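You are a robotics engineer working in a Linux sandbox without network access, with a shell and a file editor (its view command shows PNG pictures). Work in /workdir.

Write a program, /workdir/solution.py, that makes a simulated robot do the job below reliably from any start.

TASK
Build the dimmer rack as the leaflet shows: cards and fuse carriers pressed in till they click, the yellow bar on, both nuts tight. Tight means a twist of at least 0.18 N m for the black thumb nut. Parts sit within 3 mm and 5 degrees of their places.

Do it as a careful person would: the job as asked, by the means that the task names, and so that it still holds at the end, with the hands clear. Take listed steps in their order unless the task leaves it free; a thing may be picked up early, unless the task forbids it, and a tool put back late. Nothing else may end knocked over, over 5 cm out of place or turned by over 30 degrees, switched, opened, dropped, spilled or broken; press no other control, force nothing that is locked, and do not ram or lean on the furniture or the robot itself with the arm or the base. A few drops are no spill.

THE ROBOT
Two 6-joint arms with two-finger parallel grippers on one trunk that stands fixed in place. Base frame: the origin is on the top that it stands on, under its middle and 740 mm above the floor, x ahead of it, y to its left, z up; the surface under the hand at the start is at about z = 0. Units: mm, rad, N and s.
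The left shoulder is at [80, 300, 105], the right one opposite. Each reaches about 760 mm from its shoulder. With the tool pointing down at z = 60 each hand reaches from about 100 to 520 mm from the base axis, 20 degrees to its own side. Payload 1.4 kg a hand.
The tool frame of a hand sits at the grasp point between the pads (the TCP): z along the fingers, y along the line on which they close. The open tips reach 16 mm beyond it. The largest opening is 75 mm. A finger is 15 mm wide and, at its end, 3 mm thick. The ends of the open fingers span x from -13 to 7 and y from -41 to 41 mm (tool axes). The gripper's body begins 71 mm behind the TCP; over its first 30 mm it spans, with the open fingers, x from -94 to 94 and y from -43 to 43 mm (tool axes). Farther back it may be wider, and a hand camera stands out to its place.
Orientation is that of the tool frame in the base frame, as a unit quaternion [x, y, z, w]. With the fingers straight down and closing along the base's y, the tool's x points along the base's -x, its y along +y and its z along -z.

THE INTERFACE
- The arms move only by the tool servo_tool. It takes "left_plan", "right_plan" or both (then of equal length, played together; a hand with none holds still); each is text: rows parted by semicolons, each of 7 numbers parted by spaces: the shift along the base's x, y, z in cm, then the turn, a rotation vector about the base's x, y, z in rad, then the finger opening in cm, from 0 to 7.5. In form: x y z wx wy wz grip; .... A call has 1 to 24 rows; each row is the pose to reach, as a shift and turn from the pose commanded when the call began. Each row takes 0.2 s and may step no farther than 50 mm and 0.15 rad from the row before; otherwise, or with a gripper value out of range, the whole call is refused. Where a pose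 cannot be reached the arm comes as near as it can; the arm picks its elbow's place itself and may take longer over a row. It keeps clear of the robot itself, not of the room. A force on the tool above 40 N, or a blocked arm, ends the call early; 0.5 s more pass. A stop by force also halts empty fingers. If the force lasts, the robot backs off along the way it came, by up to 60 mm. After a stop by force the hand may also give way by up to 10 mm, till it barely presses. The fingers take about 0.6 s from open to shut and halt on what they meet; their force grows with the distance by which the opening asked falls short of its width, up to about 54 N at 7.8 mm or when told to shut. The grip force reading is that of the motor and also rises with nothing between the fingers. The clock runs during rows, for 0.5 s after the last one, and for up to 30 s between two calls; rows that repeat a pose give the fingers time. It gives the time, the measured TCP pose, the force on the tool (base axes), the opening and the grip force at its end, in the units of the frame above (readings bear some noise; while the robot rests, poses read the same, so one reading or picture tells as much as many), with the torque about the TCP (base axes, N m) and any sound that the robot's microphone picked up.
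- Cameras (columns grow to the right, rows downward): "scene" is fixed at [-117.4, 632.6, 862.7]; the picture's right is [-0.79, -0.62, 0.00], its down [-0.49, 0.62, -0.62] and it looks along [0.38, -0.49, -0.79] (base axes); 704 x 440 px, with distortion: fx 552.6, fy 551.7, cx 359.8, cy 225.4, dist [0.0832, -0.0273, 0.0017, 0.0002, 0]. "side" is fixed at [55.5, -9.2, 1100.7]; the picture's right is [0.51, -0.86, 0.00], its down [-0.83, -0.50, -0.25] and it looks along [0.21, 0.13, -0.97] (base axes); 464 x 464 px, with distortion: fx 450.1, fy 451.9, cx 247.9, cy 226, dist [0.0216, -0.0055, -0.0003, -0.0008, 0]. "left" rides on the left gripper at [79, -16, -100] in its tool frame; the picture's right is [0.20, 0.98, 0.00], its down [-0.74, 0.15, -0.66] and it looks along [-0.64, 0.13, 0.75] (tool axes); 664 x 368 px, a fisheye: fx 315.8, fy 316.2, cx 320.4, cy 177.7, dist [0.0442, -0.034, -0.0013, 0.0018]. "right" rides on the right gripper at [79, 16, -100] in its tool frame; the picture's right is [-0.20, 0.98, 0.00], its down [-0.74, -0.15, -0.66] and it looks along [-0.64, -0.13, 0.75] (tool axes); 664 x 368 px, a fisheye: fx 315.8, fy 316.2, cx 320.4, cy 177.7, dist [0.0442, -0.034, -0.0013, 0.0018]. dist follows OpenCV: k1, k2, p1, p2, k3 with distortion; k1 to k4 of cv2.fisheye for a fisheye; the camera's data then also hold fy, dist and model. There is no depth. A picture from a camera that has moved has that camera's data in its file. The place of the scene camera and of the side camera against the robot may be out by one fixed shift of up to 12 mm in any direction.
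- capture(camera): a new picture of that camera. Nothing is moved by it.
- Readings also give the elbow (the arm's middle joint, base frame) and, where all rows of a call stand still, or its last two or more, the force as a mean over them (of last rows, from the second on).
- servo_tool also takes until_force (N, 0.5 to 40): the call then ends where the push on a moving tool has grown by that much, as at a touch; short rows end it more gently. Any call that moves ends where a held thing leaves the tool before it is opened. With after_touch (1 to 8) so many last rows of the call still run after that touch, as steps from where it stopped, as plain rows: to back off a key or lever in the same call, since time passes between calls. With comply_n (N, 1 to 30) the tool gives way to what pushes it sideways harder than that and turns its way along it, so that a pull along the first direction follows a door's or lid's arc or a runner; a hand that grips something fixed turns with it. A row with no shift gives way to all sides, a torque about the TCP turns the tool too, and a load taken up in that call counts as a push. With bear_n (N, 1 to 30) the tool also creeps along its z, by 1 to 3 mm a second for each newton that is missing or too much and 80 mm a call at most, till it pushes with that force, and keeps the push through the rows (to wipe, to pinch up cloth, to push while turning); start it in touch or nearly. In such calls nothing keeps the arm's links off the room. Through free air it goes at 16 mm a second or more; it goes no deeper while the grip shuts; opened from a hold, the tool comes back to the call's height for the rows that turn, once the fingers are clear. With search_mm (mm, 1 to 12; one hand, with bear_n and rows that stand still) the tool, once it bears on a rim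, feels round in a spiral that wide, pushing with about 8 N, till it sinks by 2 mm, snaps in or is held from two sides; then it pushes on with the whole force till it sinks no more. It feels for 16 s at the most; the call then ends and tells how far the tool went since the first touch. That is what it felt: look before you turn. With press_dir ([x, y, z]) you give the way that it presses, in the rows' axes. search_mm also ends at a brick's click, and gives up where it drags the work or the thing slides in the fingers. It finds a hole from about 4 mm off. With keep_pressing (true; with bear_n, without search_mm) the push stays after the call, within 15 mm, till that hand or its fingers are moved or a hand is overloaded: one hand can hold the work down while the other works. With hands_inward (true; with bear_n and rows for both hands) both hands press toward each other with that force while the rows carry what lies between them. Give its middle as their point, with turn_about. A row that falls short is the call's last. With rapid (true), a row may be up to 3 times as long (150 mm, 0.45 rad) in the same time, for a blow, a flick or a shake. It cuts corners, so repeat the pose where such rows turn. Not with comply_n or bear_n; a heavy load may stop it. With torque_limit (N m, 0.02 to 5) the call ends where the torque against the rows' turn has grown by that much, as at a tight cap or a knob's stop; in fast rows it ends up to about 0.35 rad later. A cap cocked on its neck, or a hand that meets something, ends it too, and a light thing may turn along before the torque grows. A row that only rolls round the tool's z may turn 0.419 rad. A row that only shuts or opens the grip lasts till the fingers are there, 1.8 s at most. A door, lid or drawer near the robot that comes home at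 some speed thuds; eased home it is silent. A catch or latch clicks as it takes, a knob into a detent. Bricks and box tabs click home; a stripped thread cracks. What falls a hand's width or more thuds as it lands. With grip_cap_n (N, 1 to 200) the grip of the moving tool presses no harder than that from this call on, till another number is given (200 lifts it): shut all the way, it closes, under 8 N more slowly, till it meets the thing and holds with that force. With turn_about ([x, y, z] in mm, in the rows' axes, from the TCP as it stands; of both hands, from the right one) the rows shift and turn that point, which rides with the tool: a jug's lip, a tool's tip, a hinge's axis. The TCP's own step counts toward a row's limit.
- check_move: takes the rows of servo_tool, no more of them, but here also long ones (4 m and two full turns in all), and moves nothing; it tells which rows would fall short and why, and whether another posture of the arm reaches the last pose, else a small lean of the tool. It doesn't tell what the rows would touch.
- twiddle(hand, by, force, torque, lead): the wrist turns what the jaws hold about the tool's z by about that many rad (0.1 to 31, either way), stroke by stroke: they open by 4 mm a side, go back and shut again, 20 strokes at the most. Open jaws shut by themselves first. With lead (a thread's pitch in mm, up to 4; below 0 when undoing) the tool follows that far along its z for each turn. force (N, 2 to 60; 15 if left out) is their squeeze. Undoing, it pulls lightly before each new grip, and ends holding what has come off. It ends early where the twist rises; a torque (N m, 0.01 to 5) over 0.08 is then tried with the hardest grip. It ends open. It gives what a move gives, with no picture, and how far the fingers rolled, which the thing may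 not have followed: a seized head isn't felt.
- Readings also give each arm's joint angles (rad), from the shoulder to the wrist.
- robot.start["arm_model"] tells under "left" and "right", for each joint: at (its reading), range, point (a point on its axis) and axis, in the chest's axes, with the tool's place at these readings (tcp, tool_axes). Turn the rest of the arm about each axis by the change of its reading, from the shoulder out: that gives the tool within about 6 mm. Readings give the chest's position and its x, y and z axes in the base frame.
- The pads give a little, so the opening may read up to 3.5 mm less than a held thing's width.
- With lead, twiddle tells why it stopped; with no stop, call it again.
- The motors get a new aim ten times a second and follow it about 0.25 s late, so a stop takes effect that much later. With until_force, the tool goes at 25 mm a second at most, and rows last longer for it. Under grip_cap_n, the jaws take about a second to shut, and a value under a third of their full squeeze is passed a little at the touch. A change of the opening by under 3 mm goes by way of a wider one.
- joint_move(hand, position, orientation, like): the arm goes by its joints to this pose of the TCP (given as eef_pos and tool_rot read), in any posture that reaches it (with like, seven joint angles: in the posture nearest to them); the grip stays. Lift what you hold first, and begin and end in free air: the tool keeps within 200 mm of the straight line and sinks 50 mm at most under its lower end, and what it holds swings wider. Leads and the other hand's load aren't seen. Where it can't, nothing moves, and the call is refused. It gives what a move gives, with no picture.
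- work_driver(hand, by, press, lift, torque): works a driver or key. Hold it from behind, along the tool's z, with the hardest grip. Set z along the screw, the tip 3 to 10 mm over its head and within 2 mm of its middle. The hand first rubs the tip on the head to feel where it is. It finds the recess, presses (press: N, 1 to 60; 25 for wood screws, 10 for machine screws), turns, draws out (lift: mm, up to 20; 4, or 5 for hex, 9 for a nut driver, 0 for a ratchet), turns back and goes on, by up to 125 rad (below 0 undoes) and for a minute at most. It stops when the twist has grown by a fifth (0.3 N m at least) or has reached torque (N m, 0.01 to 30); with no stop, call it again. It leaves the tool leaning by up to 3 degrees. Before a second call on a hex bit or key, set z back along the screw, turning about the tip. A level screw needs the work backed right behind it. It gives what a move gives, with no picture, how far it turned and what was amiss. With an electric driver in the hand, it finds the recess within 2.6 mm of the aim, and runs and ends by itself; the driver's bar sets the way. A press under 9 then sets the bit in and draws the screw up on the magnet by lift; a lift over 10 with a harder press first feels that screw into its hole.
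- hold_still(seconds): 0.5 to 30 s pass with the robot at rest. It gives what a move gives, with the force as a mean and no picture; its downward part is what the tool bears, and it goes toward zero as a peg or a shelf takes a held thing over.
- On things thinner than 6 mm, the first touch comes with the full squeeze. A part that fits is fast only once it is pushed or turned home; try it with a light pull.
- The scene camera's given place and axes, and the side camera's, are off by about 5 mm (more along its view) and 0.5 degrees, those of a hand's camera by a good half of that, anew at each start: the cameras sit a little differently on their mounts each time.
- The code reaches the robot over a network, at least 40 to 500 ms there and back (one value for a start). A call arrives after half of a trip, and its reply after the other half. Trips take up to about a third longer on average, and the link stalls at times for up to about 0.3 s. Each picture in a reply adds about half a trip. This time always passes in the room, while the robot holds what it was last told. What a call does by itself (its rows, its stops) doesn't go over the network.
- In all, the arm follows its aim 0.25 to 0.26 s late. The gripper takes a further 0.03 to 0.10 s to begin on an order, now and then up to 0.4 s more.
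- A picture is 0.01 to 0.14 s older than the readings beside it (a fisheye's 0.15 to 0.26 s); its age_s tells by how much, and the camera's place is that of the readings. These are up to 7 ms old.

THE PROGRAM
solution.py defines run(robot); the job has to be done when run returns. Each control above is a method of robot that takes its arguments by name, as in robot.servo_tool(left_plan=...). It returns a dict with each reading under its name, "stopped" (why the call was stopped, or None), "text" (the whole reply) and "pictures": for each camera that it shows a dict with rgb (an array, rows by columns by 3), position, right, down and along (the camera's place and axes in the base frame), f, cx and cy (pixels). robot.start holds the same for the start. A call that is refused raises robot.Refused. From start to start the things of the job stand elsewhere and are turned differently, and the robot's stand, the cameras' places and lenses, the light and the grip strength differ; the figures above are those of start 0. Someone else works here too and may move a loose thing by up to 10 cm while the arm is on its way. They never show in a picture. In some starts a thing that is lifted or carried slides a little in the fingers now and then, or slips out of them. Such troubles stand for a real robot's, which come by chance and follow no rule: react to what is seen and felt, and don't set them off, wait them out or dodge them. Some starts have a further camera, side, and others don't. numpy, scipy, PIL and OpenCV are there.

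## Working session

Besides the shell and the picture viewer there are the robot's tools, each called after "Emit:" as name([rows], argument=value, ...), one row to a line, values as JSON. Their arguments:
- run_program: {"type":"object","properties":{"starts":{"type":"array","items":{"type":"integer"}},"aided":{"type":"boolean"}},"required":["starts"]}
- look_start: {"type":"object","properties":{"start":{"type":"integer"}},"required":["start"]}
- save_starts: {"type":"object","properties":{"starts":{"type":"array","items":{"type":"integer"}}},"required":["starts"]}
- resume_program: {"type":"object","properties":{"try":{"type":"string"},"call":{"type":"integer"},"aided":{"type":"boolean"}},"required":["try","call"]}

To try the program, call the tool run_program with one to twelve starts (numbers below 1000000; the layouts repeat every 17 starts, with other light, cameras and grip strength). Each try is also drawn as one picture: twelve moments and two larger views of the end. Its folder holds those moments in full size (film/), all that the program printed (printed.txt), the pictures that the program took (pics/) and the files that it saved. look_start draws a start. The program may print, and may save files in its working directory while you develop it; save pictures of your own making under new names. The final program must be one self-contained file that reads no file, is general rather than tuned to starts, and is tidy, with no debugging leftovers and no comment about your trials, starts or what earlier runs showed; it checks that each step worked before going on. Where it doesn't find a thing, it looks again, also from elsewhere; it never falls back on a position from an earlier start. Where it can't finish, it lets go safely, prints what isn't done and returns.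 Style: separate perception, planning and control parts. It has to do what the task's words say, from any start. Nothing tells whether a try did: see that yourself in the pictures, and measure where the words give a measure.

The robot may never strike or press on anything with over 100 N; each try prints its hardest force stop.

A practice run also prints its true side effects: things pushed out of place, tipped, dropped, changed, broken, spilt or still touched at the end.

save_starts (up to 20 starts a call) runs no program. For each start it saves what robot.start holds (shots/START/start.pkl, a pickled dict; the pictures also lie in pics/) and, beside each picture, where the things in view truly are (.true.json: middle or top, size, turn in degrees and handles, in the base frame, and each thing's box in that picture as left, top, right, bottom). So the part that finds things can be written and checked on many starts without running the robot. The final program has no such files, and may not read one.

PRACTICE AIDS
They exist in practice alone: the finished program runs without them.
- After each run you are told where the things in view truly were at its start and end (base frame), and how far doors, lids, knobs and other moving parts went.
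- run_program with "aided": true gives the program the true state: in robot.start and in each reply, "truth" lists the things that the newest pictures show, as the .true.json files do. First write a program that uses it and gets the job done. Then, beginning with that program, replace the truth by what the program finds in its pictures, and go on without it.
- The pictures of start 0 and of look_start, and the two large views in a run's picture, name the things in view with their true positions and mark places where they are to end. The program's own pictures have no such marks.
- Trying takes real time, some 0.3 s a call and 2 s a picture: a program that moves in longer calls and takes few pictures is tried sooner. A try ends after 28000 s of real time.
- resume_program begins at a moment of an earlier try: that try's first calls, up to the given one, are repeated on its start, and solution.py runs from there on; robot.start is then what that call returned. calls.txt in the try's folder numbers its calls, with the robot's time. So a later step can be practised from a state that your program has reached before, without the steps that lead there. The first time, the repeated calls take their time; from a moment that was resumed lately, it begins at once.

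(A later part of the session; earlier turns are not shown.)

```bash
cd /workdir; cat src/d_calib.py src/e_scene.py; cat dev/hooks.py dev/build.py dev/point.py dev/fake.py dev/lg.sh
```

```text
# =====================================================================================
# Perception, part 2: where the hands and their cameras truly are, learnt from the fixture
# =====================================================================================

WRIST_LIMIT = 1.35


class ArmModel:
    """Turns joint readings into true poses in the world. Its unknowns are the pose of the arm's foot,
    an offset and a sag of each joint, and the seat of the camera."""

    SPREAD = np.r_[[20] * 3, [0.02] * 3, [0.012] * 3, [0.04] * 3,
                   1e-6, 0.001, 0.002, 0.008, 0.01, 0.004, 2.5, 2.5, 5, [0.005] * 3]

    def __init__(self, hand, stand):
        self.hand, self.stand, self.sightings, self.finger_sighting = hand, stand, [], None
        self.adopt(np.zeros(len(self.SPREAD)))

    def adopt(self, x):
        self.x, self.base, self.mount = x, self.foot(x), MOUNT[self.hand] @ small(x[18:])

    def foot(self, x):
        return self.stand @ shift(*ARM_BASE[self.hand]) @ small(x[..., :6]) @ shift(*-ARM_BASE[self.hand])

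    def bend(self, q, x=None):
        """True joint angles less the read ones."""
        x = self.x if x is None else x
        return x[..., 6:12] + x[..., 12:18] * gravity_torques(self.hand, q)

    def tool(self, q):
        """The tool's true pose at these joint readings."""
        return self.base @ forward(self.hand, q + self.bend(q))

    def camera(self, q, x):
        return self.foot(x) @ forward(self.hand, q + self.bend(q, x)) @ MOUNT[self.hand] @ small(x[..., 18:])

    def joints(self, T):
        """The joint readings at which the tool truly has these poses, and how far they are from a limit."""
        true, margin = inverse(self.hand, inv(self.base) @ T)
        q = true - self.bend(true - self.x[6:12])
        read_margin = np.minimum(q - JOINT_LOW, JOINT_HIGH - q).min(axis=-1)
        return q, np.minimum(np.minimum(margin, read_margin), WRIST_LIMIT - abs(q[..., 4]))

    def things(self, q, gap):
        """The arm as bodies with poses."""
        starts, ends, axis, tool = link_ends(self.hand, q + self.bend(q))
        links = self.base @ pose(frame(ends - starts, axis + 0.01), starts)
        return gripper_things(self.base @ tool, gap) + [(CAMERA_ARM, self.base @ tool)] + list(zip(LINKS, links))

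    def refit(self):
        """Fits the unknowns to all sightings, trusting those less that don't go with the rest."""
        q, seen, weight = (np.array(column) for column in zip(*self.sightings))
        x, probes = self.x, np.r_[np.zeros((1, len(self.x))), np.diag(1e-3 * self.SPREAD)]
        for round_ in range(5):
            trials = (x + probes)[:, None]
            misfit, weights = six(seen @ inv(self.camera(q, trials))), weight
            if self.finger_sighting:
                mount, finger_weight = self.finger_sighting
                misfit = np.concatenate([misfit, six(mount @ inv(MOUNT[self.hand] @ small(trials[..., 18:])))], 1)
                weights = np.r_[weight, finger_weight[None]]
            slopes = np.moveaxis(misfit[1:] - misfit[0], 0, -1) / 1e-3
            strain = np.einsum("ni,nij,nj->n", misfit[0], weights, misfit[0])
            weights = weights / (1 + strain / max(12.0, 2 * np.median(strain)))[:, None, None]
            pull = np.einsum("nik,nij->kj", slopes, weights @ misfit[0][..., None])[:, 0] + x / self.SPREAD
            stiffness = np.einsum("nik,nil->kl", slopes, weights @ slopes) + np.eye(len(x))
            x = x - self.SPREAD * np.linalg.solve(stiffness, pull)
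        self.adopt(x)


def loosened(information, spring):
    """The information that is left when a measured pose hangs on a spring."""
    return information - information @ np.linalg.solve(information + spring, information)


def slack_at(camera):
    return spring_at(camera[:3, 3], 0.45, 0.0018)


def place_view(view, models):
    """Sets the view's camera from the arm's model and its own sighting, and the robot's parts in it."""
    q, gap = view.stances[view.hand]
    model = models[view.hand]
    view.camera = model.tool(q) @ model.mount
    if view.sighting:
        seen, information = view.sighting
        misfit = six(seen @ inv(view.camera))
        view.camera = small(np.linalg.solve(information + slack_at(view.camera), information @ misfit)) @ view.camera
    other = other_hand(view.hand)
    view.robot_parts = (gripper_things(view.camera @ inv(model.mount), gap) + model.things(q, gap)[4:6]
                        + models[other].things(*view.stances[other]) + [(STAND, model.base)])


def sight_fixture(view, others, reaches):
    """Measures the camera's pose against the fixture's edges. Gives the share of them that was found."""
    spring = spring_at(view.camera[:3, 3], 2.0 * reaches[0], 0.006 * reaches[0])
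    T, share, information = fit_pose(FIXTURE, ORIGIN, [view], [(ROOM, ORIGIN)] + others, reaches, spring)
    view.sighting = (inv(T) @ view.camera, information) if share > 0.25 else None
    return share


def sighting_row(view):
    seen, information = view.sighting
    return view.stances[view.hand][0], seen, loosened(information, slack_at(seen))


def sight_fingers(views, model):
    """Measures the camera's seat against the open fingers, in a picture from which the background is washed out."""
    washed = View(np.uint8(np.sort([v.rgb for v in views], axis=0)[len(views) // 2:].mean(axis=0)),
                  views[0].lens, model.hand, None)
    washed.white, washed.camera = views[0].white, model.mount
    spring = spring_at(model.mount[:3, 3], 5.0, 0.004)
    T, share, information = fit_pose(OPEN_FINGERS, ORIGIN, [washed], [], (12, 8, 5, 3, 2), spring)
    if share > 0.25:
        model.finger_sighting = (inv(T) @ washed.camera, loosened(information, spring_at(np.zeros(3), 0.3, 0.01)))
    return share


def board_white(views):
    """The colour that the lit board has for one camera."""
    samples = []
    for view in views:
        rays = view.lens.cell_rays[::4, ::4].reshape(-1, 3) @ view.camera[:3, :3].T
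        colour = cast([(FIXTURE, ORIGIN)] + view.robot_parts, view.camera[:3, 3], rays)[1]
        samples.append(view.rgb[::8, ::8].reshape(-1, 3)[colour == BOARD] + 1.0)
    samples = np.concatenate(samples)
    plain = samples[(abs(np.log(samples[:, 2] / samples[:, 0])) < 0.3)
                    & (abs(np.log(samples[:, 1] ** 2 / samples[:, 0] / samples[:, 2])) < 0.3)]
    low, high = np.percentile(plain[:, 1], (55, 90))
    return np.median(plain[(plain[:, 1] >= low) & (plain[:, 1] <= high)], axis=0)


def search_fixture(views, models, rng):
    """Finds the fixture by its colours, and with it the wrists' largest errors."""
    on_mat = Body(FIXTURE.solids + [box((-240, 200), (-480, 480), (-1, 0), MAT, traced=False)], edge_step=500.0)
    skin = Skin(on_mat, 30.0, lambda points, normals, areas: (areas > 300) & (normals[:, 2] > -0.5))
    clues = [Evidence(view, []) for view in views]
    for clue in clues:
        clue.fits = ndimage.uniform_filter(np.clip(clue.fits - clue.explained, -2.5, 2.5), (3, 3, 1))
        clue.explained[:] = 0

    def unknowns(states, hand):
        x = np.zeros((len(states), len(ArmModel.SPREAD)))
        x[:, [0, 1, 2, 9, 10, 11]] = states[:, 3:9] if hand == "left" else states[:, 9:15]
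        return x

    def placement(states):
        return pose(axis_turn(2, states[:, 2]), np.c_[states[:, :2], np.zeros(len(states))])

    def score(states):
        return sum(clue.weigh(skin, inv(models[v.hand].camera(v.stances[v.hand][0], unknowns(states, v.hand)))
                              @ placement(states))[0] for v, clue in zip(views, clues))

    guesses = np.array([(x, y, turn) + (0.0,) * 12 for x in range(-120, 121, 30) for y in range(-300, 301, 30)
                        for turn in (-0.2, 0.0, 0.2)])
    spread = np.r_[12, 12, 0.03, [5, 5, 5, 0.02, 0.02, 0.02] * 2]
    rounds = [(4, 40, 1.0)] * 3 + [(1, 80, size) for size in (1.0, 0.7, 0.7, 0.5, 0.5, 0.3, 0.3, 0.2, 0.2)]
    best = evolve(score, guesses, np.add, spread, rounds, rng)[0][:1]
    for hand, model in models.items():
        model.stand = inv(placement(best)[0]) @ model.stand
        model.adopt(unknowns(best, hand)[0])


# =====================================================================================
# Perception, part 4: the scene as it is believed to be, and looking at it
# =====================================================================================

BOARD_GUESS = (360.0, 0.0, 0.0)
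BENCH_LOW, BENCH_HIGH = np.array([-340.0, -570.0, 6.0]), np.array([215.0, 560.0, 130.0])


class Part:
    """A part, its pose, how firmly that is known (as an information matrix), and how far it has got."""

    def __init__(self, kind, T, information):
        self.kind, self.body, self.T, self.information = kind, SHAPES[kind], T, information
        self.place, self.fast, self.set_aside, self.bad_grips = None, False, False, []


class Scene:
    """The arms, the parts found so far, and room that is kept clear because it hasn't been seen yet."""

    def __init__(self, robot):
        self.rng, self.arms, self.parts = np.random.default_rng(0), {}, []
        self.models = {hand: ArmModel(hand, shift(*-np.array(BOARD_GUESS))) for hand in HANDS}
        for hand in HANDS:
            self.arms[hand] = Arm(robot, hand, self.models[hand], self.arms)
        self.lens = {hand: Lens(robot.start["pictures"][hand]) for hand in HANDS}
        self.white, self.leaflet, self.unseen, self.masks = {}, [], [], {}

    def holder(self, part):
        return next((arm for arm in self.arms.values() if arm.load is part), None)

    def pose_of(self, part):
        arm = self.holder(part)
        return arm.tool @ arm.hold if arm else part.T

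    def middle_of(self, part):
        return apply(self.pose_of(part), part.body.middle)

    def lying(self):
        """The parts that are neither held nor in a place."""
        return [part for part in self.parts if not part.place and not self.holder(part)]

    def loose(self, without=()):
        """The leaflet and the parts, as bodies with poses."""
        return self.leaflet + [(part.body, self.pose_of(part)) for part in self.parts if part not in without]

    def things(self, without=()):
        """All but the arms."""
        return FLOOR + [(STAND, self.models["left"].base)] + self.loose(without)

    def obstacles(self, hand, without=()):
        other = self.arms[other_hand(hand)]
        return (self.things(list(without) + [self.arms[hand].load]) + self.unseen
                + other.model.things(other.q, other.gap))

    def missing(self):
        return {kind: count - sum(part.kind == kind for part in self.parts) for kind, count in KIT.items()}

    def free_cells(self, hand, gap):
        """How far each cell of a camera's picture is from its border and from its own gripper (0 to 1)."""
        key = (hand, round(gap / 3))
        if key not in self.masks:
            lens, mount = self.lens[hand], self.models[hand].mount
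            depth = cast(gripper_things(ORIGIN, gap), mount[:3, 3], lens.cell_rays.reshape(-1, 3) @ mount[:3, :3].T)[0]
            room = ndimage.distance_transform_edt(np.isinf(depth).reshape(lens.cell_used.shape) & lens.cell_used)
            self.masks[key] = np.clip((room - 3) / 16, 0, 1)
        return self.masks[key]

    def snap(self, hand):
        """A new view, placed by the arm's model alone."""
        rgb = np.array(self.arms[hand].picture()["rgb"], np.uint8)
        view = View(rgb, self.lens[hand], hand, {h: (arm.q, arm.gap) for h, arm in self.arms.items()})
        view.white = self.white.get(hand)
        place_view(view, self.models)
        return view

    def look(self, hand):
        """A new view, checked against the fixture; the arm's model learns from it."""
        view, model = self.snap(hand), self.models[hand]
        share = sight_fixture(view, self.loose(), (8, 5, 3, 2) if len(model.sightings) < 8 else (5, 3, 2))
        if view.sighting:
            log('      look', hand, 'share %.2f' % share, 'off', six(inv(view.camera) @ view.sighting[0]) * [1, 1, 1, 57, 57, 57])  # DEV
            model.sightings.append(sighting_row(view))
            model.refit()
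            place_view(view, self.models)
        return view

    def calibrate(self, views):
        """Finds the fixture and first models of the arms from a few views. Tells whether it has."""
        def set_white():
            for hand in HANDS:
                self.white[hand] = board_white([v for v in views if v.hand == hand])
            for view in views:
                view.white = self.white[view.hand]

        set_white()
        search_fixture(views, self.models, self.rng)
        for reaches in ((14, 9, 5, 3), (6, 4, 3, 2)):
            for view in views:
                view.sighting = None
                place_view(view, self.models)
            set_white()
            shares = [sight_fixture(view, [], reaches) for view in views]
            for hand, model in self.models.items():
                model.sightings = [sighting_row(v) for v in views if v.hand == hand and v.sighting]
                if model.sightings:
                    model.refit()
        for view in views:
            place_view(view, self.models)
        return np.median(shares) > 0.4 and min(len(model.sightings) for model in self.models.values()) >= 2

    def find_missing(self, views, low=BENCH_LOW, high=BENCH_HIGH):
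        """Adds the missing parts that the views show within a box."""
        for view in views:
            place_view(view, self.models)
        clues = [Evidence(view, FLOOR) for view in views]
        self.leaflet = self.leaflet or [(LEAFLET, find_leaflet(clues, self.rng))]
        for guess in find_parts(clues, self.missing(), self.loose(), np.maximum(low, BENCH_LOW),
                                np.minimum(high, BENCH_HIGH), self.rng):
            self.parts.append(Part(guess.kind, guess.T, guess.information))
            log('   found', guess.kind, self.middle_of(self.parts[-1]), 'tilt %.0f gain %.2f share %.2f' % (np.degrees(np.arccos(guess.T[2, 2])), guess.gain, guess.share))  # DEV

    def locate(self, part, views, mm=0.7, rad=0.012):
        """Measures a part anew; it is thought to have stayed put within so much.
        Gives False if the views should show it and don't."""
        T, others, middle, arm = self.pose_of(part), self.loose([part]), part.body.middle, self.holder(part)
        clues = [Evidence(view, FLOOR + others) for view in views]
        if support(part.kind, T[None], clues)[1, 0] < 30:
            log('      hidden', part.kind)  # DEV
            return True
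        guess = Guess(part.kind, T, clues, others, loosened(part.information, spring_at(middle, mm, rad)))
        log('      locate', part.kind, 'gain %.2f share %.2f cells %d' % (guess.gain, guess.share, guess.cells), 'by', about(middle) @ six(inv(T) @ guess.T) * [1, 1, 1, 57, 57, 57])  # DEV
        if not guess.sound or guess.share < 0.7:
            steps = self.rng.normal(0, 1, (200, 6)) * np.repeat([4, 0.15], 3)
            starts = T @ shift(*middle) @ small(steps) @ shift(*-middle)
            if arm:
                pads = arm.tool @ shift(z=PAD_Z)
                starts[100:] = pads @ spin(EY, self.rng.normal(0, 0.7, 100)) @ inv(pads) @ starts[100:]
            rivals = [Guess(part.kind, P, clues, others, rest=T if gap_between(P, T)[1] < 0.3 else P)
                      for P in search_poses(part.kind, np.r_[[T], starts], clues, self.rng, not arm)]
            guess = max(rivals + [guess], key=lambda g: g.merit * (1.15 if g is guess else 1.0))
            log('      again ', part.kind, 'gain %.2f share %.2f cells %d' % (guess.gain, guess.share, guess.cells), 'by', about(middle) @ six(inv(T) @ guess.T) * [1, 1, 1, 57, 57, 57])  # DEV
        if guess.gain < 0.4 or guess.share < 0.35:
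            return False
        if part.kind in ROUND:
            guess.T = pose(frame(guess.T[:3, 2], T[:3, 1]), guess.T[:3, 3])
        part.T, part.information = guess.T, guess.information
        if arm:
            arm.hold = inv(arm.tool) @ guess.T
        return True

    def strays(self, view, point):
        """The parts lying near a point that a view doesn't show as it should."""
        near = [part for part in self.lying() if np.linalg.norm(self.middle_of(part) - point) < 130]
        weighed = [support(part.kind, part.T[None], [Evidence(view, FLOOR + self.loose([part]))])[:, 0] for part in near]
        log('      strays', [(part.kind, round(gain / (cells + 10), 2), round(cells)) for part, (gain, cells) in zip(near, weighed)])  # DEV
        return [part for part, (gain, cells) in zip(near, weighed) if cells > 100 and gain < 0.6 * cells]

    def lying_on(self, part):
        """The parts that would be lifted with this one."""
        points, eye = apply(part.T, SKINS[part.kind][1].points), self.middle_of(part) + 3000 * EZ
        span = np.linalg.norm(points - eye, axis=1)
        return [other for other in self.lying() if other is not part
                and (cast([(other.body, other.T)], eye, unit(points - eye))[0] < span - 1).sum() > 5]
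# ---- development only: logs everything to files
import pickle,traceback,sys,time,base64,zlib
np.set_printoptions(precision=2,suppress=True,linewidth=200)
DEV=dict(views=[],calls=[],log=open('dev.txt','w'),n=0,scene=None,truth=None,t0=time.time(),points={})
RESUME=globals().get('RESUME');SUBSETS=globals().get('SUBSETS',{})
def log(*a):
    print('[%d c%d v%d cpu%.0f]'%(time.time()-DEV['t0'],DEV['n'],len(DEV['views']),time.process_time()),*a,file=DEV['log'],flush=True)
def true_of(word,near=None):
    return [(t['centre'],t.get('yaw'),t.get('tilt')) for t in DEV['truth'] or [] if word in t['name']]
def true_near(arm,p=None):
    p=arm.tool[:3,3] if arm else p;B=inv(DEV['scene'].models['left'].stand);out=[]
    for t in DEV['truth'] or []:
        if any(w in t['name'] for w in('card','fuse','nut','bar')): out.append((np.linalg.norm((np.array(t['centre'])-apply(B,p))*[1,1,.3]),t['name'][:5],t['centre'],t.get('yaw'),t.get('tilt')))
    return min(out)[1:] if out else ''
LIMIT=globals().get('LIMIT',3300)
class TimeUp(BaseException): pass
class Spy:
    def __init__(s,r): s._r=r;s.start=dict(r.start);s.Refused=r.Refused;DEV['truth']=r.start.get('truth')
    def __getattr__(s,name):
        def f(**kw):
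            if time.time()-DEV['t0']>LIMIT: raise TimeUp()
            try: rep=getattr(s._r,name)(**kw)
            except s.Refused as e:
                log('REFUSED',name,str(e)[:300]);raise
            DEV['n']+=1
            if rep.get('truth'): DEV['truth']=rep['truth']
            DEV['calls'].append((name,kw,{k:v for k,v in rep.items() if k not in('pictures','text')}))
            if name!='capture':
                h=kw.get('hand') or('left' if 'left_plan' in kw else 'right')
                odd={k:v for k,v in rep.items() if not k.startswith(('left_','right_','chest','stop')) and k not in('pictures','text','truth','time') and 'joints allow' not in k}
                log('   ',name,h,{k:(v.count(';')+1 if k.endswith('plan') else v) for k,v in kw.items()},'t',rep.get('time'),'F',rep.get(h+'_mean force',rep.get(h+'_force')),'Mz',rep.get(h+'_ft_torque')[2],'gap',rep.get(h+'_finger_gap'),rep.get(h+'_finger_force'),rep['stopped'] or '',odd or '')
            return rep
        return f
_snap=Scene.snap
def snap(self,hand):
    DEV['scene']=self;v=_snap(self,hand);v.number=len(DEV['views']);v.truth=DEV['truth']
    v.parts=[(p.kind,self.pose_of(p)) for p in self.parts];v.call=DEV['n'];DEV['views'].append(v);return v
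Scene.snap=snap
def state(sc):
    return dict(models={h:dict(x=m.x,stand=m.stand,sightings=list(m.sightings),finger_sighting=m.finger_sighting) for h,m in sc.models.items()},leaflet=[T for _,T in sc.leaflet],white=dict(sc.white),
        parts=[{k:(v and v.name if k=='place' else v) for k,v in vars(p).items() if k!='body'} for p in sc.parts],lens=DEV['lens'],rng=sc.rng.bit_generator.state,
        arms={h:{k:(v and sc.parts.index(v) if k=='load' else list(v) if k=='offsets' else v) for k,v in vars(a).items() if k not in('robot','model','arms')} for h,a in sc.arms.items()})
def restore(sc,S):
    for h,m in sc.models.items():
        d=S['models'][h];m.stand=d['stand'];m.sightings=list(d['sightings']);m.finger_sighting=d['finger_sighting'];m.adopt(d['x'])
    sc.leaflet=[(LEAFLET,T) for T in S['leaflet']];sc.white=S['white'];sc.parts=[];sc.rng.bit_generator.state=S['rng']
    for d in S['parts']:
        p=Part(d['kind'],d['T'],d['information']);vars(p).update(d);p.place=next((q for q in PLACES if q.name==d['place']),None);sc.parts.append(p)
    for h,a in sc.arms.items():
        vars(a).update(S['arms'][h]);a.load=None if a.load is None else sc.parts[a.load]
def checkpoint(job,place):
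    DEV['points'][DEV['n']]=dict(state(job.scene),place=place.name);log('CHECKPOINT',place.name)
def dump():
    sc=DEV['scene']
    if sc is None: return
    pickle.dump(dict(state(sc),views=[dict(rgb=v.rgb,hand=v.hand,stances=v.stances,camera=v.camera,white=v.white,sighting=v.sighting,truth=v.truth,parts=v.parts,call=v.call) for v in DEV['views']],calls=DEV['calls'],points=DEV['points']),open('dev.pkl','wb'))
_run=run
def run(robot):
    spy=Spy(robot)
    if RESUME:
        S=pickle.loads(zlib.decompress(base64.b64decode(RESUME)));DEV['n']=S['n']
        spy.start['pictures']={h:dict(p,rgb=np.zeros((368,664,3))) for h,p in S['lens'].items()}
        def survey(self):
            restore(self.scene,S);DEV['scene']=self.scene
        Job.survey=survey
        del STEPS[:[any(p.name==S['place'] for p in s) for s in STEPS].index(True)]
        if S.get('only'): STEPS[:]=[[p for p in s if any(w in p.name for w in S['only'])] for s in STEPS]
    else:
        key=tuple(round(v) for v in robot.start['pictures']['scene']['position'])
        if key in SUBSETS: STEPS[:]=[[p for p in s if any(w in p.name for w in SUBSETS[key])] for s in STEPS]
    DEV['lens']={h:{k:spy.start['pictures'][h][k] for k in('f','fy','cx','cy','dist')} for h in HANDS}
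    try: _run(spy)
    except TimeUp: log('TIME UP');print('TIME UP')
    except Exception: log(traceback.format_exc());print(traceback.format_exc()[-300:])
    dump();print('calls',DEV['n'],'views',len(DEV['views']),'cpu %.0f'%time.process_time(),'real %.0f'%(time.time()-DEV['t0']))
def describe(G,g):
    T=G.T[g];return 'w%.0f@%s z%s x%s'%(G.width[g],apply(T,(0,0,10)).round(),T[:3,2].round(1),T[:3,0].round(1))
# build.py [hooks] [extra ...] [START=word,word ...] [RUN@CALL[=word,word]]
import glob,sys,pickle,base64,zlib
src=''.join(open(f).read() for f in sorted(glob.glob('/workdir/src/*.py')))
if len(sys.argv)==1: src=''.join(l for l in src.splitlines(True) if '# DEV' not in l)
subsets={}
for a in sys.argv[1:]:
    if '@' in a:
        a,_,only=a.partition('=');run,n=a.split('@');S=pickle.load(open(f'/workdir/runs/{run}/dev.pkl','rb'))['points'][int(n)];S['n']=int(n);S['only']=only and only.split(',')
        src+='\nRESUME=%r\n'%base64.b64encode(zlib.compress(pickle.dumps(S)))
    elif '=' in a:
        s,w=a.split('=');st=pickle.load(open(f'/workdir/shots/{s}/start.pkl','rb'));subsets[tuple(round(v) for v in st['pictures']['scene']['position'])]=w.split(',')
if subsets: src+='\nSUBSETS=%r\n'%subsets
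for a in sys.argv[1:]:
    if '@' not in a and '=' not in a: src+='\n\n'+open(f'/workdir/dev/{a}.py').read()
open('/workdir/solution.py','w').write(src)
compile(src,'solution.py','exec');print(len(src.splitlines()),'lines')
exec(open('/workdir/dev/replay.py').read())
def checkpoint(*a): pass
def true_near(*a): return ''
def at(run,call):
    D=pickle.load(open(f'/workdir/runs/{run}/dev.pkl','rb'));n=max(k for k in D['points'] if k<=call);S=D['points'][n]
    job=Job(Fake(0));sc=job.scene
    for h,m in sc.models.items():
        d=S['models'][h];m.stand=d['stand'];m.sightings=list(d['sightings']);m.finger_sighting=d['finger_sighting'];m.adopt(d['x'])
    sc.leaflet=[(LEAFLET,T) for T in S['leaflet']];sc.white=S['white'];sc.parts=[];sc.rng.bit_generator.state=S['rng']
    for d in S['parts']:
        p=Part(d['kind'],d['T'],d['information']);vars(p).update(d);p.place=next((q for q in PLACES if q.name==d['place']),None);sc.parts.append(p)
    for h,a in sc.arms.items():
        vars(a).update(S['arms'][h]);a.load=None if a.load is None else sc.parts[a.load];a.robot.T[h]=a.aim
    return job,sc,D
def nearest(sc,p): return min(sc.parts,key=lambda q:np.linalg.norm(sc.middle_of(q)[:2]-p[:2]))
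def truth_parts(D,call,sc):
    t=[c[2]['truth'] for c in D['calls'][:call] if c[2].get('truth')][-1];B=sc.models['left'].stand
    return [(x['name'],apply(B,np.array(x['centre'])).round(),x['yaw'],x['tilt']) for x in t]
# a robot that only follows its rows, to test the planning offline
import pickle
class Fake:
    class Refused(Exception): pass
    def __init__(s,start):
        s.start=pickle.load(open(f'/workdir/shots/{start}/start.pkl','rb'));s.T={h:pose(Rotation.from_quat(s.start[h+'_tool_rot']).as_matrix(),s.start[h+'_eef_pos']) for h in HANDS};s.gap={h:75. for h in HANDS};s.n=0
    def rep(s):
        r={'stopped':None,'text':''}
        for h in HANDS: r.update({h+'_tool_rot':Rotation.from_matrix(s.T[h][:3,:3]).as_quat(),h+'_eef_pos':s.T[h][:3,3],h+'_finger_gap':s.gap[h],h+'_force':[0,0,0],h+'_ft_torque':[0,0,0]})
        return r
    def servo_tool(s,**kw):
        for h in HANDS:
            if h+'_plan' in kw:
                R=np.array([[float(x) for x in r.split()] for r in kw[h+'_plan'].split(';')]);assert len(R)<=24;s.n+=len(R)
                P=pose(rot(R[:,3:6])@s.T[h][:3,:3],s.T[h][:3,3]+R[:,:3]*10);d,a=gap_between(np.r_[[s.T[h]],P[:-1]],P);assert d.max()<=50 and a.max()<=.15,(d,a)
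                s.T[h]=P[-1];s.gap[h]=R[-1,6]*10
        return s.rep()
    def capture(s,camera):
        C=s.T[camera]@MOUNT[camera];p=dict(s.start['pictures'][camera]);p.update(right=C[:3,0],down=C[:3,1],along=C[:3,2],position=C[:3,3]);return {'pictures':{camera:p}}
#!/bin/bash
# lg.sh RUN FROM TO [pattern]
awk -v a=$2 -v b=$3 '{c=substr($2,2)+0; if($2 ~ /^c[0-9]/ && c>=a && c<=b) print}' /workdir/runs/$1/dev.txt | grep -v 'CHECKPOINT' | grep "${4:-.}" | sed -E 's/^\[[0-9]+ //; s/ cpu[0-9]+\] +/ /; s/np\.float(32|64)\(([-0-9.e]{1,5})[-0-9e]*\)/\2/g; s/([0-9]\.[0-9]{2})[0-9]+/\1/g; s/servo_tool //; s/(left|right)_plan.: //; s/  +/ /g; s/; the commanded pose is now the measured one//' | cut -c1-${W:-210}
```

```bash
cd /workdir; cat src/c_view.py src/d_find.py | cut -c1-220
```

```text
# =====================================================================================
# Perception, part 1: pictures of the hand cameras, their colours and their edges
# =====================================================================================

# Colours as blobs in (log red / green, log blue / green, log green), the board being white:
# colour, weight, middle, spread of each, and the three correlations.
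COLOUR_BLOBS = np.array([
    (BOARD, 0.05, 0.06, -0.20, -0.04, 0.029, 0.086, 0.14, -0.70, -0.18, 0.16),
    (BOARD, 0.95, 0.00, 0.00, -0.03, 0.020, 0.021, 0.17, -0.01, 0.02, 0.08),
    (BOARD, 0.03, -0.04, -0.02, -0.80, 0.050, 0.045, 0.35, 0.00, 0.00, 0.00),
    (MAT, 0.96, -0.29, 0.24, -0.35, 0.027, 0.022, 0.15, -0.16, 0.03, 0.02),
    (MAT, 0.04, -0.30, 0.21, -1.00, 0.050, 0.045, 0.35, 0.00, 0.00, 0.00),
    (GREY, 0.09, -0.12, 0.06, -1.64, 0.071, 0.063, 0.27, 0.56, 0.23, 0.08),
    (GREY, 0.91, -0.03, 0.07, -0.82, 0.029, 0.036, 0.32, -0.21, 0.22, 0.15),
    (BLACK, 0.26, -0.15, 0.14, -1.74, 0.100, 0.101, 0.32, -0.29, -0.10, 0.08),
    (BLACK, 0.74, 0.00, 0.03, -1.28, 0.033, 0.036, 0.29, 0.00, 0.05, 0.30),
    (BLUE, 0.08, -0.56, 0.43, -1.38, 0.138, 0.069, 0.25, 0.10, -0.11, 0.13),
    (BLUE, 0.92, -0.42, 0.47, -0.77, 0.094, 0.054, 0.27, -0.78, 0.44, -0.29),
    (RED, 0.16, 0.87, -0.13, -1.56, 0.110, 0.094, 0.29, -0.01, -0.46, 0.04),
    (RED, 0.84, 0.83, -0.06, -1.00, 0.136, 0.044, 0.31, -0.61, -0.73, 0.56),
    (GREEN, 0.09, -0.51, -0.39, -1.16, 0.117, 0.070, 0.34, -0.06, 0.41, -0.14),
    (GREEN, 0.91, -0.55, -0.42, -0.57, 0.087, 0.062, 0.20, 0.85, 0.39, 0.40),
    (PCB, 0.06, -0.90, -0.28, -0.74, 0.189, 0.148, 0.17, 0.82, 0.42, 0.36),
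    (PCB, 0.76, -0.60, -0.33, -0.60, 0.150, 0.058, 0.17, 0.78, 0.29, 0.22),
    (PCB, 0.18, -0.25, -0.14, -0.41, 0.136, 0.093, 0.36, 0.92, 0.81, 0.80),
    (YELLOW, 0.13, 0.17, -0.87, -0.53, 0.025, 0.158, 0.20, -0.44, -0.03, 0.22),
    (YELLOW, 0.87, 0.16, -0.76, 0.04, 0.021, 0.126, 0.12, -0.37, -0.11, 0.25),
    (GOLD, 0.85, 0.19, -0.54, -0.29, 0.037, 0.068, 0.31, -0.57, -0.07, 0.01),
    (GOLD, 0.15, 0.05, -0.33, 0.46, 0.050, 0.114, 0.11, -0.63, -0.45, 0.31),
    (ORANGE, 1.00, 0.49, -0.60, -0.50, 0.055, 0.142, 0.29, -0.75, 0.02, 0.00),
    (PINK, 1.00, 0.39, 0.08, -0.55, 0.037, 0.024, 0.35, 0.12, -0.40, 0.24),
    (METAL, 0.36, -0.07, 0.08, -0.69, 0.067, 0.056, 0.25, -0.83, 0.68, -0.65),
    (METAL, 0.64, 0.02, 0.00, -0.16, 0.025, 0.031, 0.33, -0.23, 0.07, 0.47),
    (HOLE, 1.00, 0.05, -0.20, -1.80, 0.100, 0.350, 0.55, -0.70, 0.30, -0.30),
])
COLOUR_SHARES = np.array([0.25, 0.25, 0.15, 0.1, 0.03, 0.02, 0.02, 0.08, 0.02, 0.01, 0.01, 0.01, 0.02, 0.01], np.float32)
GRAZING = 0.12  # Faces seen this flat mirror the room.


def colour_features(rgb, white):
    logs = np.log(np.asarray(rgb, np.float32) / np.float32(white) + np.float32(0.05))
    return np.stack([logs[..., 0] - logs[..., 1], logs[..., 2] - logs[..., 1], logs[..., 1]], axis=-1)


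def colour_likelihood(rgb, white):
    """How well pixels fit each colour; the last entry stands for an unknown colour."""
    features = colour_features(rgb, white).reshape(-1, 3)
    fits = np.zeros((ANY + 1, len(features)), np.float32)
    for colour, weight, *rest in COLOUR_BLOBS:
        a, b, c = rest[6:]
        root = np.linalg.cholesky(np.array([[1, a, b], [a, 1, c], [b, c, 1]]) * np.outer(rest[3:6], rest[3:6]))
        off = np.float32(np.linalg.inv(root)) @ (features - np.float32(rest[:3])).T
        tail = 1 / (1 + (off * off).sum(axis=0) / 5)
        fits[int(colour)] += np.float32(weight / root.diagonal().prod()) * (tail * tail) ** 2
    fits[ANY] = COLOUR_SHARES @ fits[:ANY] + 0.3
    return fits.T.reshape(np.shape(rgb)[:-1] + (ANY + 1,))


class Lens:
    """A fisheye lens."""

    def __init__(self, picture):
        self.focal = np.array([picture["f"], picture["fy"]], np.float32)
        self.centre = np.array([picture["cx"], picture["cy"]], np.float32)
        self.k = [np.float32(k) for k in picture["dist"]]
        self.size = np.array(picture["rgb"].shape[1::-1])
        cells = np.stack(np.meshgrid(*(np.arange(n // 2) for n in self.size)), axis=-1) * 2 + 0.5
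        self.cell_rays, self.cell_used = self.rays(cells).astype(np.float32), self.sees(cells)

    def stretch(self, angle):
        s, k = angle * angle, self.k
        return 1 + s * (k[0] + s * (k[1] + s * (k[2] + s * k[3])))

    def project(self, points):
        out = np.sqrt(points[..., 0] ** 2 + points[..., 1] ** 2) + 1e-6
        angle = np.minimum(np.arctan2(out, points[..., 2]), 1.5)
        return self.centre + self.focal * points[..., :2] * (angle * self.stretch(angle) / out)[..., None]

    def rays(self, pixels):
        flat = (pixels - self.centre) / self.focal
        out = angle = np.linalg.norm(flat, axis=-1, keepdims=True) + 1e-9
        for _ in range(5):
            angle = out / self.stretch(angle)
        return np.concatenate([flat / out * np.sin(angle), np.cos(angle)], axis=-1)

    def sees(self, pixels, border=3):
        return ((pixels > border) & (pixels < self.size - 1 - border)).all(axis=-1) & (
            np.linalg.norm((pixels - self.centre) / self.focal, axis=-1) < 1.0)


def cast(things, origin, rays):
    """Depth, colour and face number where rays first meet any of the things (pairs of body and pose)."""
    depth, colour, face = np.full(len(rays), np.inf), np.full(len(rays), ANY), np.full(len(rays), -1)
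    for number, (body, T) in enumerate(things):
        reach, met = body.cast(apply(inv(T), origin), rays @ T[:3, :3])
        nearer = reach < depth
        depth[nearer], colour[nearer] = reach[nearer], body.colours[met[nearer]]
        face[nearer] = 10000 * number + met[nearer]
    return depth, colour, face


class View:
    """One picture of a hand camera, with all that is known about how it was taken."""

    def __init__(self, rgb, lens, hand, stances):
        self.rgb, self.lens, self.hand, self.stances = rgb, lens, hand, stances
        self.white, self.camera, self.robot_parts, self.sighting = None, ORIGIN, [], None

    def sample(self, pixels):
        return cv2.remap(self.rgb.astype(np.float32), pixels.astype(np.float32), None, cv2.INTER_LINEAR,
                         borderMode=cv2.BORDER_REPLICATE)

    def outline(self, body, T, others):
        """The body's edge points that should show: index, pixel, normal, colours on both sides."""
        to_camera = inv(self.camera) @ T
        points = apply(to_camera, body.edge)
        facing = np.einsum("ijk,ik->ij", body.sides, unit(inv(to_camera)[:3, 3] - body.edge)) > 0
        pixels = self.lens.project(points)
        along = self.lens.project(points + body.tangent @ to_camera[:3, :3].T) - pixels
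        clear = np.linalg.norm(along, axis=1) * np.linalg.norm(points, axis=1) > 0.3 * self.lens.focal[0]
        index = np.flatnonzero(clear & self.lens.sees(pixels) & facing.any(axis=1)
                               & ~(body.smooth & facing.all(axis=1)))
        pixels, normals = pixels[index], unit(along[index]) @ [[0, 1], [-1, 0]]
        probes = pixels + np.multiply.outer([0, -0.9, 0.9], normals)
        depth, colour, face = (a.reshape(3, -1) for a in cast(
            [(body, T)] + list(others) + self.robot_parts, self.camera[:3, 3],
            self.lens.rays(probes.reshape(-1, 2)) @ self.camera[:3, :3].T))
        span = np.linalg.norm(points[index], axis=1)
        shown = (depth[0] > span - 0.6) & (depth[1:].min(axis=0) > span - 12) & (face[1] != face[2])
        return index[shown], pixels[shown], normals[shown], colour[1:, shown].T

    def find_edges(self, body, T, others, reach):
        """Seeks the body's edges within so many pixels. Gives for each edge point its place on the body,
        the plane through the camera on which it was seen, and how good the match is (0 to 1)."""
        index, pixels, normals, colours = self.outline(body, T, others)
        if not len(index):
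            return np.zeros((0, 3)), np.zeros((0, 3)), np.zeros(0)
        step = 0.5 if reach < 6 else 1.0
        pad, half = int(3 / step), int(round(0.5 / step + 0.01))
        offsets = np.arange(-int(reach / step) - pad, int(reach / step) + pad + 1) * step
        line = pixels[:, None] + offsets[:, None] * normals[:, None]
        beside = (normals @ [[0, 1], [-1, 0]])[:, None]
        rgb = (self.sample(line) + self.sample(line + beside) + self.sample(line - beside)) / 3
        level = ndimage.uniform_filter1d(rgb.mean(axis=2), 2 * pad + 1, axis=1) + 0.25 * np.mean(self.white)
        jump = np.linalg.norm(np.roll(rgb, -half, axis=1) - np.roll(rgb, half, axis=1), axis=2) / (2 * half * step)
        fits = colour_likelihood(rgb, self.white)
        odds = np.take_along_axis(fits, colours[:, None, :], axis=2)
        known = colours != ANY
        rival = np.where((colours[:, 0] != colours[:, 1])[:, None, None], odds[..., ::-1], 0) + fits[..., ANY:]
        belief = ndimage.uniform_filter1d(odds / (odds + 0.5 * rival), pad - 1, axis=1)
        before, after = np.roll(belief, pad // 2, axis=1), np.roll(belief, -(pad // 2), axis=1)
        change = np.clip(((before - after) * [1, -1] * known[:, None]).sum(axis=2)
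                         / np.maximum(known.sum(axis=1), 1)[:, None], 0, 1)
        match = np.where((colours[:, 0] == colours[:, 1])[:, None],
                         0.5 * before[..., 0] * after[..., 0], 0.12 + change) * known.any(axis=1)[:, None]
        peak = (jump >= np.roll(jump, 1, axis=1)) & (jump > np.roll(jump, -1, axis=1))
        score = (np.minimum(match * 1.3, 1) * np.tanh(jump / level / 0.12) * peak)[:, pad:-pad]
        best = (score * np.exp(-0.7 * (offsets[pad:-pad] / reach) ** 2)).argmax(axis=1)
        rows = np.arange(len(index))
        low, middle, high = (jump[rows, best + pad + k] for k in (-1, 0, 1))
        fine = np.clip(0.5 * (high - low) / np.maximum(2 * middle - low - high, 1e-6), -0.5, 0.5)
        found = pixels + (offsets[best + pad] + fine * step)[:, None] * normals
        planes = unit(np.cross(self.lens.rays(found), self.lens.rays(found + beside[:, 0])))
        return body.edge[index], planes, score[rows, best]


def edge_rows(to_camera, points, planes, focal):
    """Misfit of edge points in pixels, and how it changes with a shift and a turn in the body's axes."""
    seen = apply(to_camera, points)
    scale = focal / np.linalg.norm(seen, axis=1)
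    pull = planes @ to_camera[:3, :3] * scale[:, None]
    return (planes * seen).sum(axis=1) * scale, np.c_[pull, np.cross(points, pull)]


def about(point):
    """Turns a small shift and turn at the origin into the same motion, told at the given point."""
    lever = np.eye(6)
    lever[:3, 3:] = np.cross(np.eye(3), point).T
    return lever


def spring_at(point, mm, rad):
    return about(point).T @ np.diag(np.repeat([mm ** -2.0, rad ** -2.0], 3)) @ about(point)


def fit_pose(body, T, views, others, reaches, spring, rest=None):
    """Moves a body till its edges lie on those in the views, held by a spring to its pose of rest.
    Gives the pose, the share of its edges that were found there, and the information matrix."""
    rest = T if rest is None else rest
    for reach in reaches:
        found = [view.find_edges(body, T, others, reach) for view in views]
        quality = np.concatenate([f[2] for f in found])
        for _ in range(4):
            rows = [edge_rows(inv(v.camera) @ T, f[0], f[1], v.lens.focal[0]) for v, f in zip(views, found)]
            misfit, slopes = (np.concatenate(part) for part in zip(*rows))
            weights = quality ** 2 / (1 + (misfit / max(reach / 4, 0.6)) ** 2) / max(reach / 3, 1)
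            information = slopes.T @ (slopes * weights[:, None])
            pull = slopes.T @ (weights * misfit) + spring @ six(inv(rest) @ T)
            T = T @ small(-np.linalg.solve(information + spring, pull))
    share = (np.minimum(quality / 0.3, 1) * (abs(misfit) < 1.2)).sum() / (len(misfit) + 5)
    return T, share, information


def evolve(score, states, vary, spread, rounds, rng):
    """Improves the best of some guesses side by side. A round: how many to keep, tries for each, step size."""
    values = score(states)
    for keep, tries, size in rounds:
        best = np.argsort(-values)[:keep]
        states, values, rows = states[best], values[best], np.arange(len(best))
        steps = rng.normal(0, size, (len(best), tries, len(spread))) * spread
        young = vary(np.repeat(states, tries, axis=0), steps.reshape(-1, len(spread)))
        marks = score(young).reshape(-1, tries)
        order = np.argsort(-marks, axis=1)[:, :max(tries // 5, 2)]
        mean = vary(states, steps[rows[:, None], order].mean(axis=1))
        pool = np.stack([states, young[rows * tries + order[:, 0]], mean])
        marks = np.stack([values, marks[rows, order[:, 0]], score(mean)])
        states, values = pool[marks.argmax(axis=0), rows], marks.max(axis=0)
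    order = np.argsort(-values)
    return states[order], values[order]


class Evidence:
    """How much better each colour explains the cells (2 x 2 pixels) of a view than the known things do."""

    def __init__(self, view, fixed):
        self.view, self.shape = view, view.lens.cell_used.shape
        fits = colour_likelihood(cv2.resize(view.rgb, self.shape[::-1], interpolation=cv2.INTER_AREA), view.white)
        self.fits = np.log(fits + np.float32(0.15) * fits[..., ANY:]).astype(np.float16)
        self.backdrop = self.render(list(fixed) + view.robot_parts,
                                    np.where(view.lens.cell_used, np.inf, 0), np.full(self.shape, ANY))
        self.explain([])

    def render(self, things, depth, colour):
        rays = self.view.lens.cell_rays.reshape(-1, 3) @ np.float32(self.view.camera[:3, :3].T)
        reach, met, _ = (a.reshape(self.shape) for a in cast(things, self.view.camera[:3, 3], rays))
        return np.float32(np.minimum(reach, depth)), np.int8(np.where(reach < depth, met, colour))

    def explain(self, things):
        """Takes these loose things as known, too."""
        self.depth, self.colour = self.render(things, *self.backdrop)
        self.explained = np.max([np.take_along_axis(self.fits, np.roll(self.colour, by, (0, 1))[..., None], axis=2)
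                                 for by in ((0, 0), (0, 1), (0, -1), (1, 0), (-1, 0))], axis=0).astype(np.float32)

    def gain(self, cell, colour):
        return np.clip(self.fits.ravel()[cell * (ANY + 1) + colour] - self.explained.ravel()[cell], -2.5, 2.5)

    def cells(self, x, y, z):
        """The cell in which points (in the camera's axes) show, and their distance."""
        lens, out = self.view.lens, np.sqrt(x * x + y * y) + np.float32(1e-6)
        angle = np.minimum(np.arctan2(out, z), np.float32(1.5))
        scale = angle * lens.stretch(angle) / out
        column, row = (np.clip((lens.centre[k] + 0.5) / 2 + lens.focal[k] / 2 * scale * value, 0,
                               self.shape[1 - k] - 1).astype(np.int32) for k, value in enumerate((x, y)))
        return row * self.shape[1] + column, np.sqrt(out * out + z * z)

    def weigh(self, skin, to_camera):
        """For each of some poses of a body's skin: the gain summed over its cells, and the number of those."""
        seen = np.float32(to_camera[:, :3, :3]) @ skin.points.T + np.float32(to_camera[:, :3, 3:])
        cell, span = self.cells(seen[:, 0], seen[:, 1], seen[:, 2])
        eyes = np.float32(inv(to_camera)[:, :3, 3])
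        facing = (eyes @ skin.normals.T - (skin.points * skin.normals).sum(axis=1)) / span
        size = (np.maximum(facing - GRAZING, 0) / (1 - GRAZING) * skin.areas[((eyes - skin.middle) @ skin.sides.T).argmax(axis=1)]
                * (span < self.depth.ravel()[cell] + 4) * (self.view.lens.focal[0] / 2 / np.maximum(span, 170)) ** 2)
        return (size * self.gain(cell, skin.colours)).sum(axis=1), size.sum(axis=1)


# =====================================================================================
# Perception, part 3: finding the loose parts in several views at once
# =====================================================================================

# The colour that gives each kind away, and where on the part it lies.
MARKS = {"control card": (GREEN, (6, 0, 84)), "power card": (RED, (6, 0, 84)), "triac card": (BLUE, (6, 0, 84)),
         "bar": (YELLOW, (0, 0, 7)), "fuse carrier": (BLACK, (0, 0, 31)), "nut": (BLACK, (0, 0, 9))}
SKINS = {kind: [Skin(body, step * (1.0 if body.radius > 30 else 0.4)) for step in (14.0, 6.0)]
         for kind, body in SHAPES.items()}
FLOOR = [(FIXTURE, ORIGIN), (ROOM, ORIGIN)]


def above_floor(points):
    on_board = (abs(points[..., 0]) < 148) & (abs(points[..., 1]) < 378)
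    return points[..., 2] - BOARD_TOP * on_board


def find_leaflet(clues, rng):
    """The pose of the leaflet on its stand behind the board, by its white page against the mat."""
    page = Skin(LEAFLET, 16.0, lambda points, normals, areas: (normals[:, 0] < -0.5) & (points[:, 2] < 90))
    page.colours[:] = BOARD

    def placement(states):
        return pose(axis_turn(2, states[:, 2]), np.c_[states[:, :2], np.zeros(len(states))])

    def score(states):
        return sum(clue.weigh(page, inv(clue.view.camera) @ placement(states))[0] for clue in clues)

    guesses = np.array([(x, y, 0.0) for x in range(250, 331, 20) for y in range(-200, 201, 25)])
    rounds = [(3, 20, 1.0), (1, 40, 0.7), (1, 40, 0.5), (1, 40, 0.3)]
    return placement(evolve(score, guesses, np.add, np.array([10, 15, 0.05]), rounds, rng)[0])[0]


def shown_best(clues, point, count):
    """The views that have a point nearest and in plain sight."""
    around = point + np.r_[np.eye(3), -np.eye(3)[:2], [(0, 0, 0)]] * 12.0
    marks = []
    for clue in clues:
        cell, span = clue.cells(*apply(inv(clue.view.camera), around).T)
        marks.append(((span < clue.depth.ravel()[cell] + 4) / np.maximum(span, 200) ** 2).sum())
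    return [clues[k] for k in np.argsort(marks)[::-1][:count] if marks[k] > 0]


def support(kind, poses, clues, fine=1):
    """How much better the views are explained with such a part at each of the poses, and over how many cells."""
    weighed = [clue.weigh(SKINS[kind][fine], inv(clue.view.camera) @ poses) for clue in clues]
    return np.sum(weighed, axis=0) if clues else np.zeros((2, len(poses)))


def seeds(clues, colour, low, high, tried):
    """The places within a box at which most views show a colour that nothing known explains."""
    step = 6.0 if colour == BLACK else 8.0
    grid = np.float32(np.stack(np.meshgrid(*map(np.arange, low, high, [step] * 3), indexing="ij"), axis=-1))
    points, total, weights = grid.reshape(-1, 3), 0.0, 1.0
    for clue in clues:
        to_camera = np.float32(inv(clue.view.camera))
        cell, span = clue.cells(*(to_camera[:3, :3] @ points.T + to_camera[:3, 3:]))
        weight = (span < clue.depth.ravel()[cell] + 4) * np.minimum(350 / span, 1) ** 2
        gain = np.maximum(clue.gain(cell, colour), clue.gain(cell, ORANGE) if colour == BLACK else -1.5)
        total, weights = total + weight * np.maximum(gain, -1.5), weights + weight
    in_rack = (abs(points[:, 0] - SLOT_X) < 56) & (abs(points[:, 1]) < 120) & (points[:, 2] < GUIDE_TOP - 10)
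    total = ndimage.uniform_filter((total / weights * ~in_rack).reshape(grid.shape[:3]), 2)
    peaks = np.flatnonzero((total == ndimage.maximum_filter(total, 5)) & (total > 0.25))
    return [point for point in points[peaks[np.argsort(-total.ravel()[peaks])]] - step / 2
            if all(np.linalg.norm(point - old) > 10 for old in tried)]


def starts_at(kind, seed, rng):
    """All ways in which a part might lie with its mark at a place."""
    mark = np.array(MARKS[kind][1], float)
    if kind == "bar":
        turns = axis_turn(2, np.arange(60) * math.pi / 60)[:, None] @ axis_turn(1, np.arange(2) * math.pi / 2)
        return (pose(turns.reshape(-1, 1, 3, 3), seed)
                @ pose(p=np.outer(np.arange(-100, 101, 25), EY) - mark)).reshape(-1, 4, 4)
    turns = Rotation.random(1500 if kind in CARDS else 150, rng).as_matrix()
    poses = pose(np.r_[turns, axis_turn(2, np.arange(12) * math.pi / 6)], seed) @ shift(*-mark)
    return poses[np.argsort(abs(above_floor(apply(poses, SHAPES[kind].corners)).min(axis=1) - 2))[:700]]


def unlike(kind, poses, count):
    """The first few poses that differ clearly from all before them."""
    axes = poses[:, :3, 2:3] if kind in ROUND else poses[:, :3, :3]
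    kept = []
    for k in range(len(poses)):
        if len(kept) < count and all((axes[k] * axes[j]).sum(axis=0).min() < 0.93 for j in kept):
            kept.append(k)
    return poses[kept]


def search_poses(kind, starts, clues, rng, resting=True):
    """A few unlike poses, near those given, that explain the views well."""
    body, mark = SHAPES[kind], np.array(MARKS[kind][1], float)
    probes, size = body.corners[ConvexHull(body.corners).vertices], np.ptp(body.corners, axis=0)

    def score(poses, fine=0):
        height = above_floor(apply(poses, probes)).min(axis=1) * resting
        gain, cells = support(kind, poses, clues, fine)
        return gain - cells * (0.1 * np.maximum(-height - 1.5, 0) + 0.05 * np.clip(height - 1.5, 0, 3))

    def vary(poses, steps):
        pivot = mark + rng.uniform(0, 1.3) * (body.middle - mark)
        return poses @ shift(*pivot) @ small(steps) @ shift(*-pivot)

    spread = np.r_[2.5 + 0.04 * size, np.minimum(20 / np.maximum(np.roll(size, 1), np.roll(size, 2)), 0.3)]
    poses = unlike(kind, evolve(score, starts, vary, spread, [(40, 10, 1.0)], rng)[0], 14)
    poses = evolve(score, poses, vary, spread, [(14, 16, 0.9), (10, 20, 0.7), (7, 24, 0.6), (7, 24, 0.4)], rng)[0]
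    return evolve(lambda poses: score(poses, 1), unlike(kind, poses, 3), vary, spread,
                  [(3, 16, 0.4), (3, 16, 0.3), (3, 16, 0.2), (2, 20, 0.15)], rng)[0]


def guesses_at(kind, seed, clues, others, rng):
    if not clues:
        return []
    poses = search_poses(kind, starts_at(kind, seed, rng), clues, rng)
    if kind in ROUND:
        upright = shift(*apply(poses[0], MARKS[kind][1]) * (1, 1, 0))
        poses = np.r_[poses, [moved(upright, -above_floor(upright[:3, 3]) * EZ)]]
    return [Guess(kind, T, clues, others) for T in poses]


class Guess:
    """A part as some views suggest it: fitted to their edges, and rated by these and by their colours."""

    def __init__(self, kind, T, clues, others, spring=None, rest=None, reaches=(6, 4, 2.5, 2)):
        self.kind, self.body, self.clues = kind, SHAPES[kind], clues
        spring = spring_at(self.body.middle, 4.0, 0.15) if spring is None else spring
        self.T, self.share, information = fit_pose(
            self.body, T, [clue.view for clue in clues[:5]], FLOOR + others, reaches, spring, rest)
        self.information = information + spring
        self.weigh()

    def weigh(self):
        gain, self.cells = support(self.kind, self.T[None], self.clues)[:, 0]
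        self.gain = gain / (self.cells + 10)
        self.merit = self.gain * self.share * self.cells ** 0.25

    @property
    def sound(self):
        return self.gain > 0.7 and self.share > (0.63 if self.kind in ROUND else 0.55)


def find_parts(clues, wanted, known, low, high, rng):
    """Finds as many parts of each kind as are wanted within a box, the plainest first."""
    found, wanted, others = [], dict(wanted), list(known)
    for clue in clues:
        clue.explain(known)
    for kinds in (CARDS + ("bar",), ("fuse carrier", "nut")):
        tried = []
        for _ in range(3):
            guesses = []
            for colour in sorted({MARKS[kind][0] for kind in kinds if wanted.get(kind)}):
                rivals = [kind for kind in kinds if MARKS[kind][0] == colour]
                top = np.minimum(high, (high[0], high[1], 70 if colour == BLACK else 130))
                count = sum(wanted.get(kind, 0) for kind in rivals) + 2
                for seed in seeds(clues, colour, low, top, tried if colour == BLACK else [])[:count]:
                    tried.append(seed)
                    guesses += [guess for kind in rivals
                                for guess in guesses_at(kind, seed, shown_best(clues, seed, 7), others, rng)]
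            DEBUG.append([(g.kind, apply(g.T, g.body.middle).round(), round(np.degrees(np.arccos(g.T[2, 2]))), round(g.gain, 2), round(g.share, 2), round(g.cells), round(g.merit, 1)) for g in guesses])  # DEV
            while guesses:
                best = max(guesses, key=lambda guess: guess.merit * guess.sound)
                guesses = [guess for guess in guesses if guess is not best and guess.sound]
                if best.sound and wanted.get(best.kind):
                    found.append(best)
                    wanted[best.kind] -= 1
                    others.append((best.body, best.T))
                    for clue in clues:
                        clue.explain(others)
                    for guess in guesses:
                        guess.weigh()
            if not any(wanted.get(kind) for kind in kinds):
                break
    return found
DEBUG = []  # DEV
```

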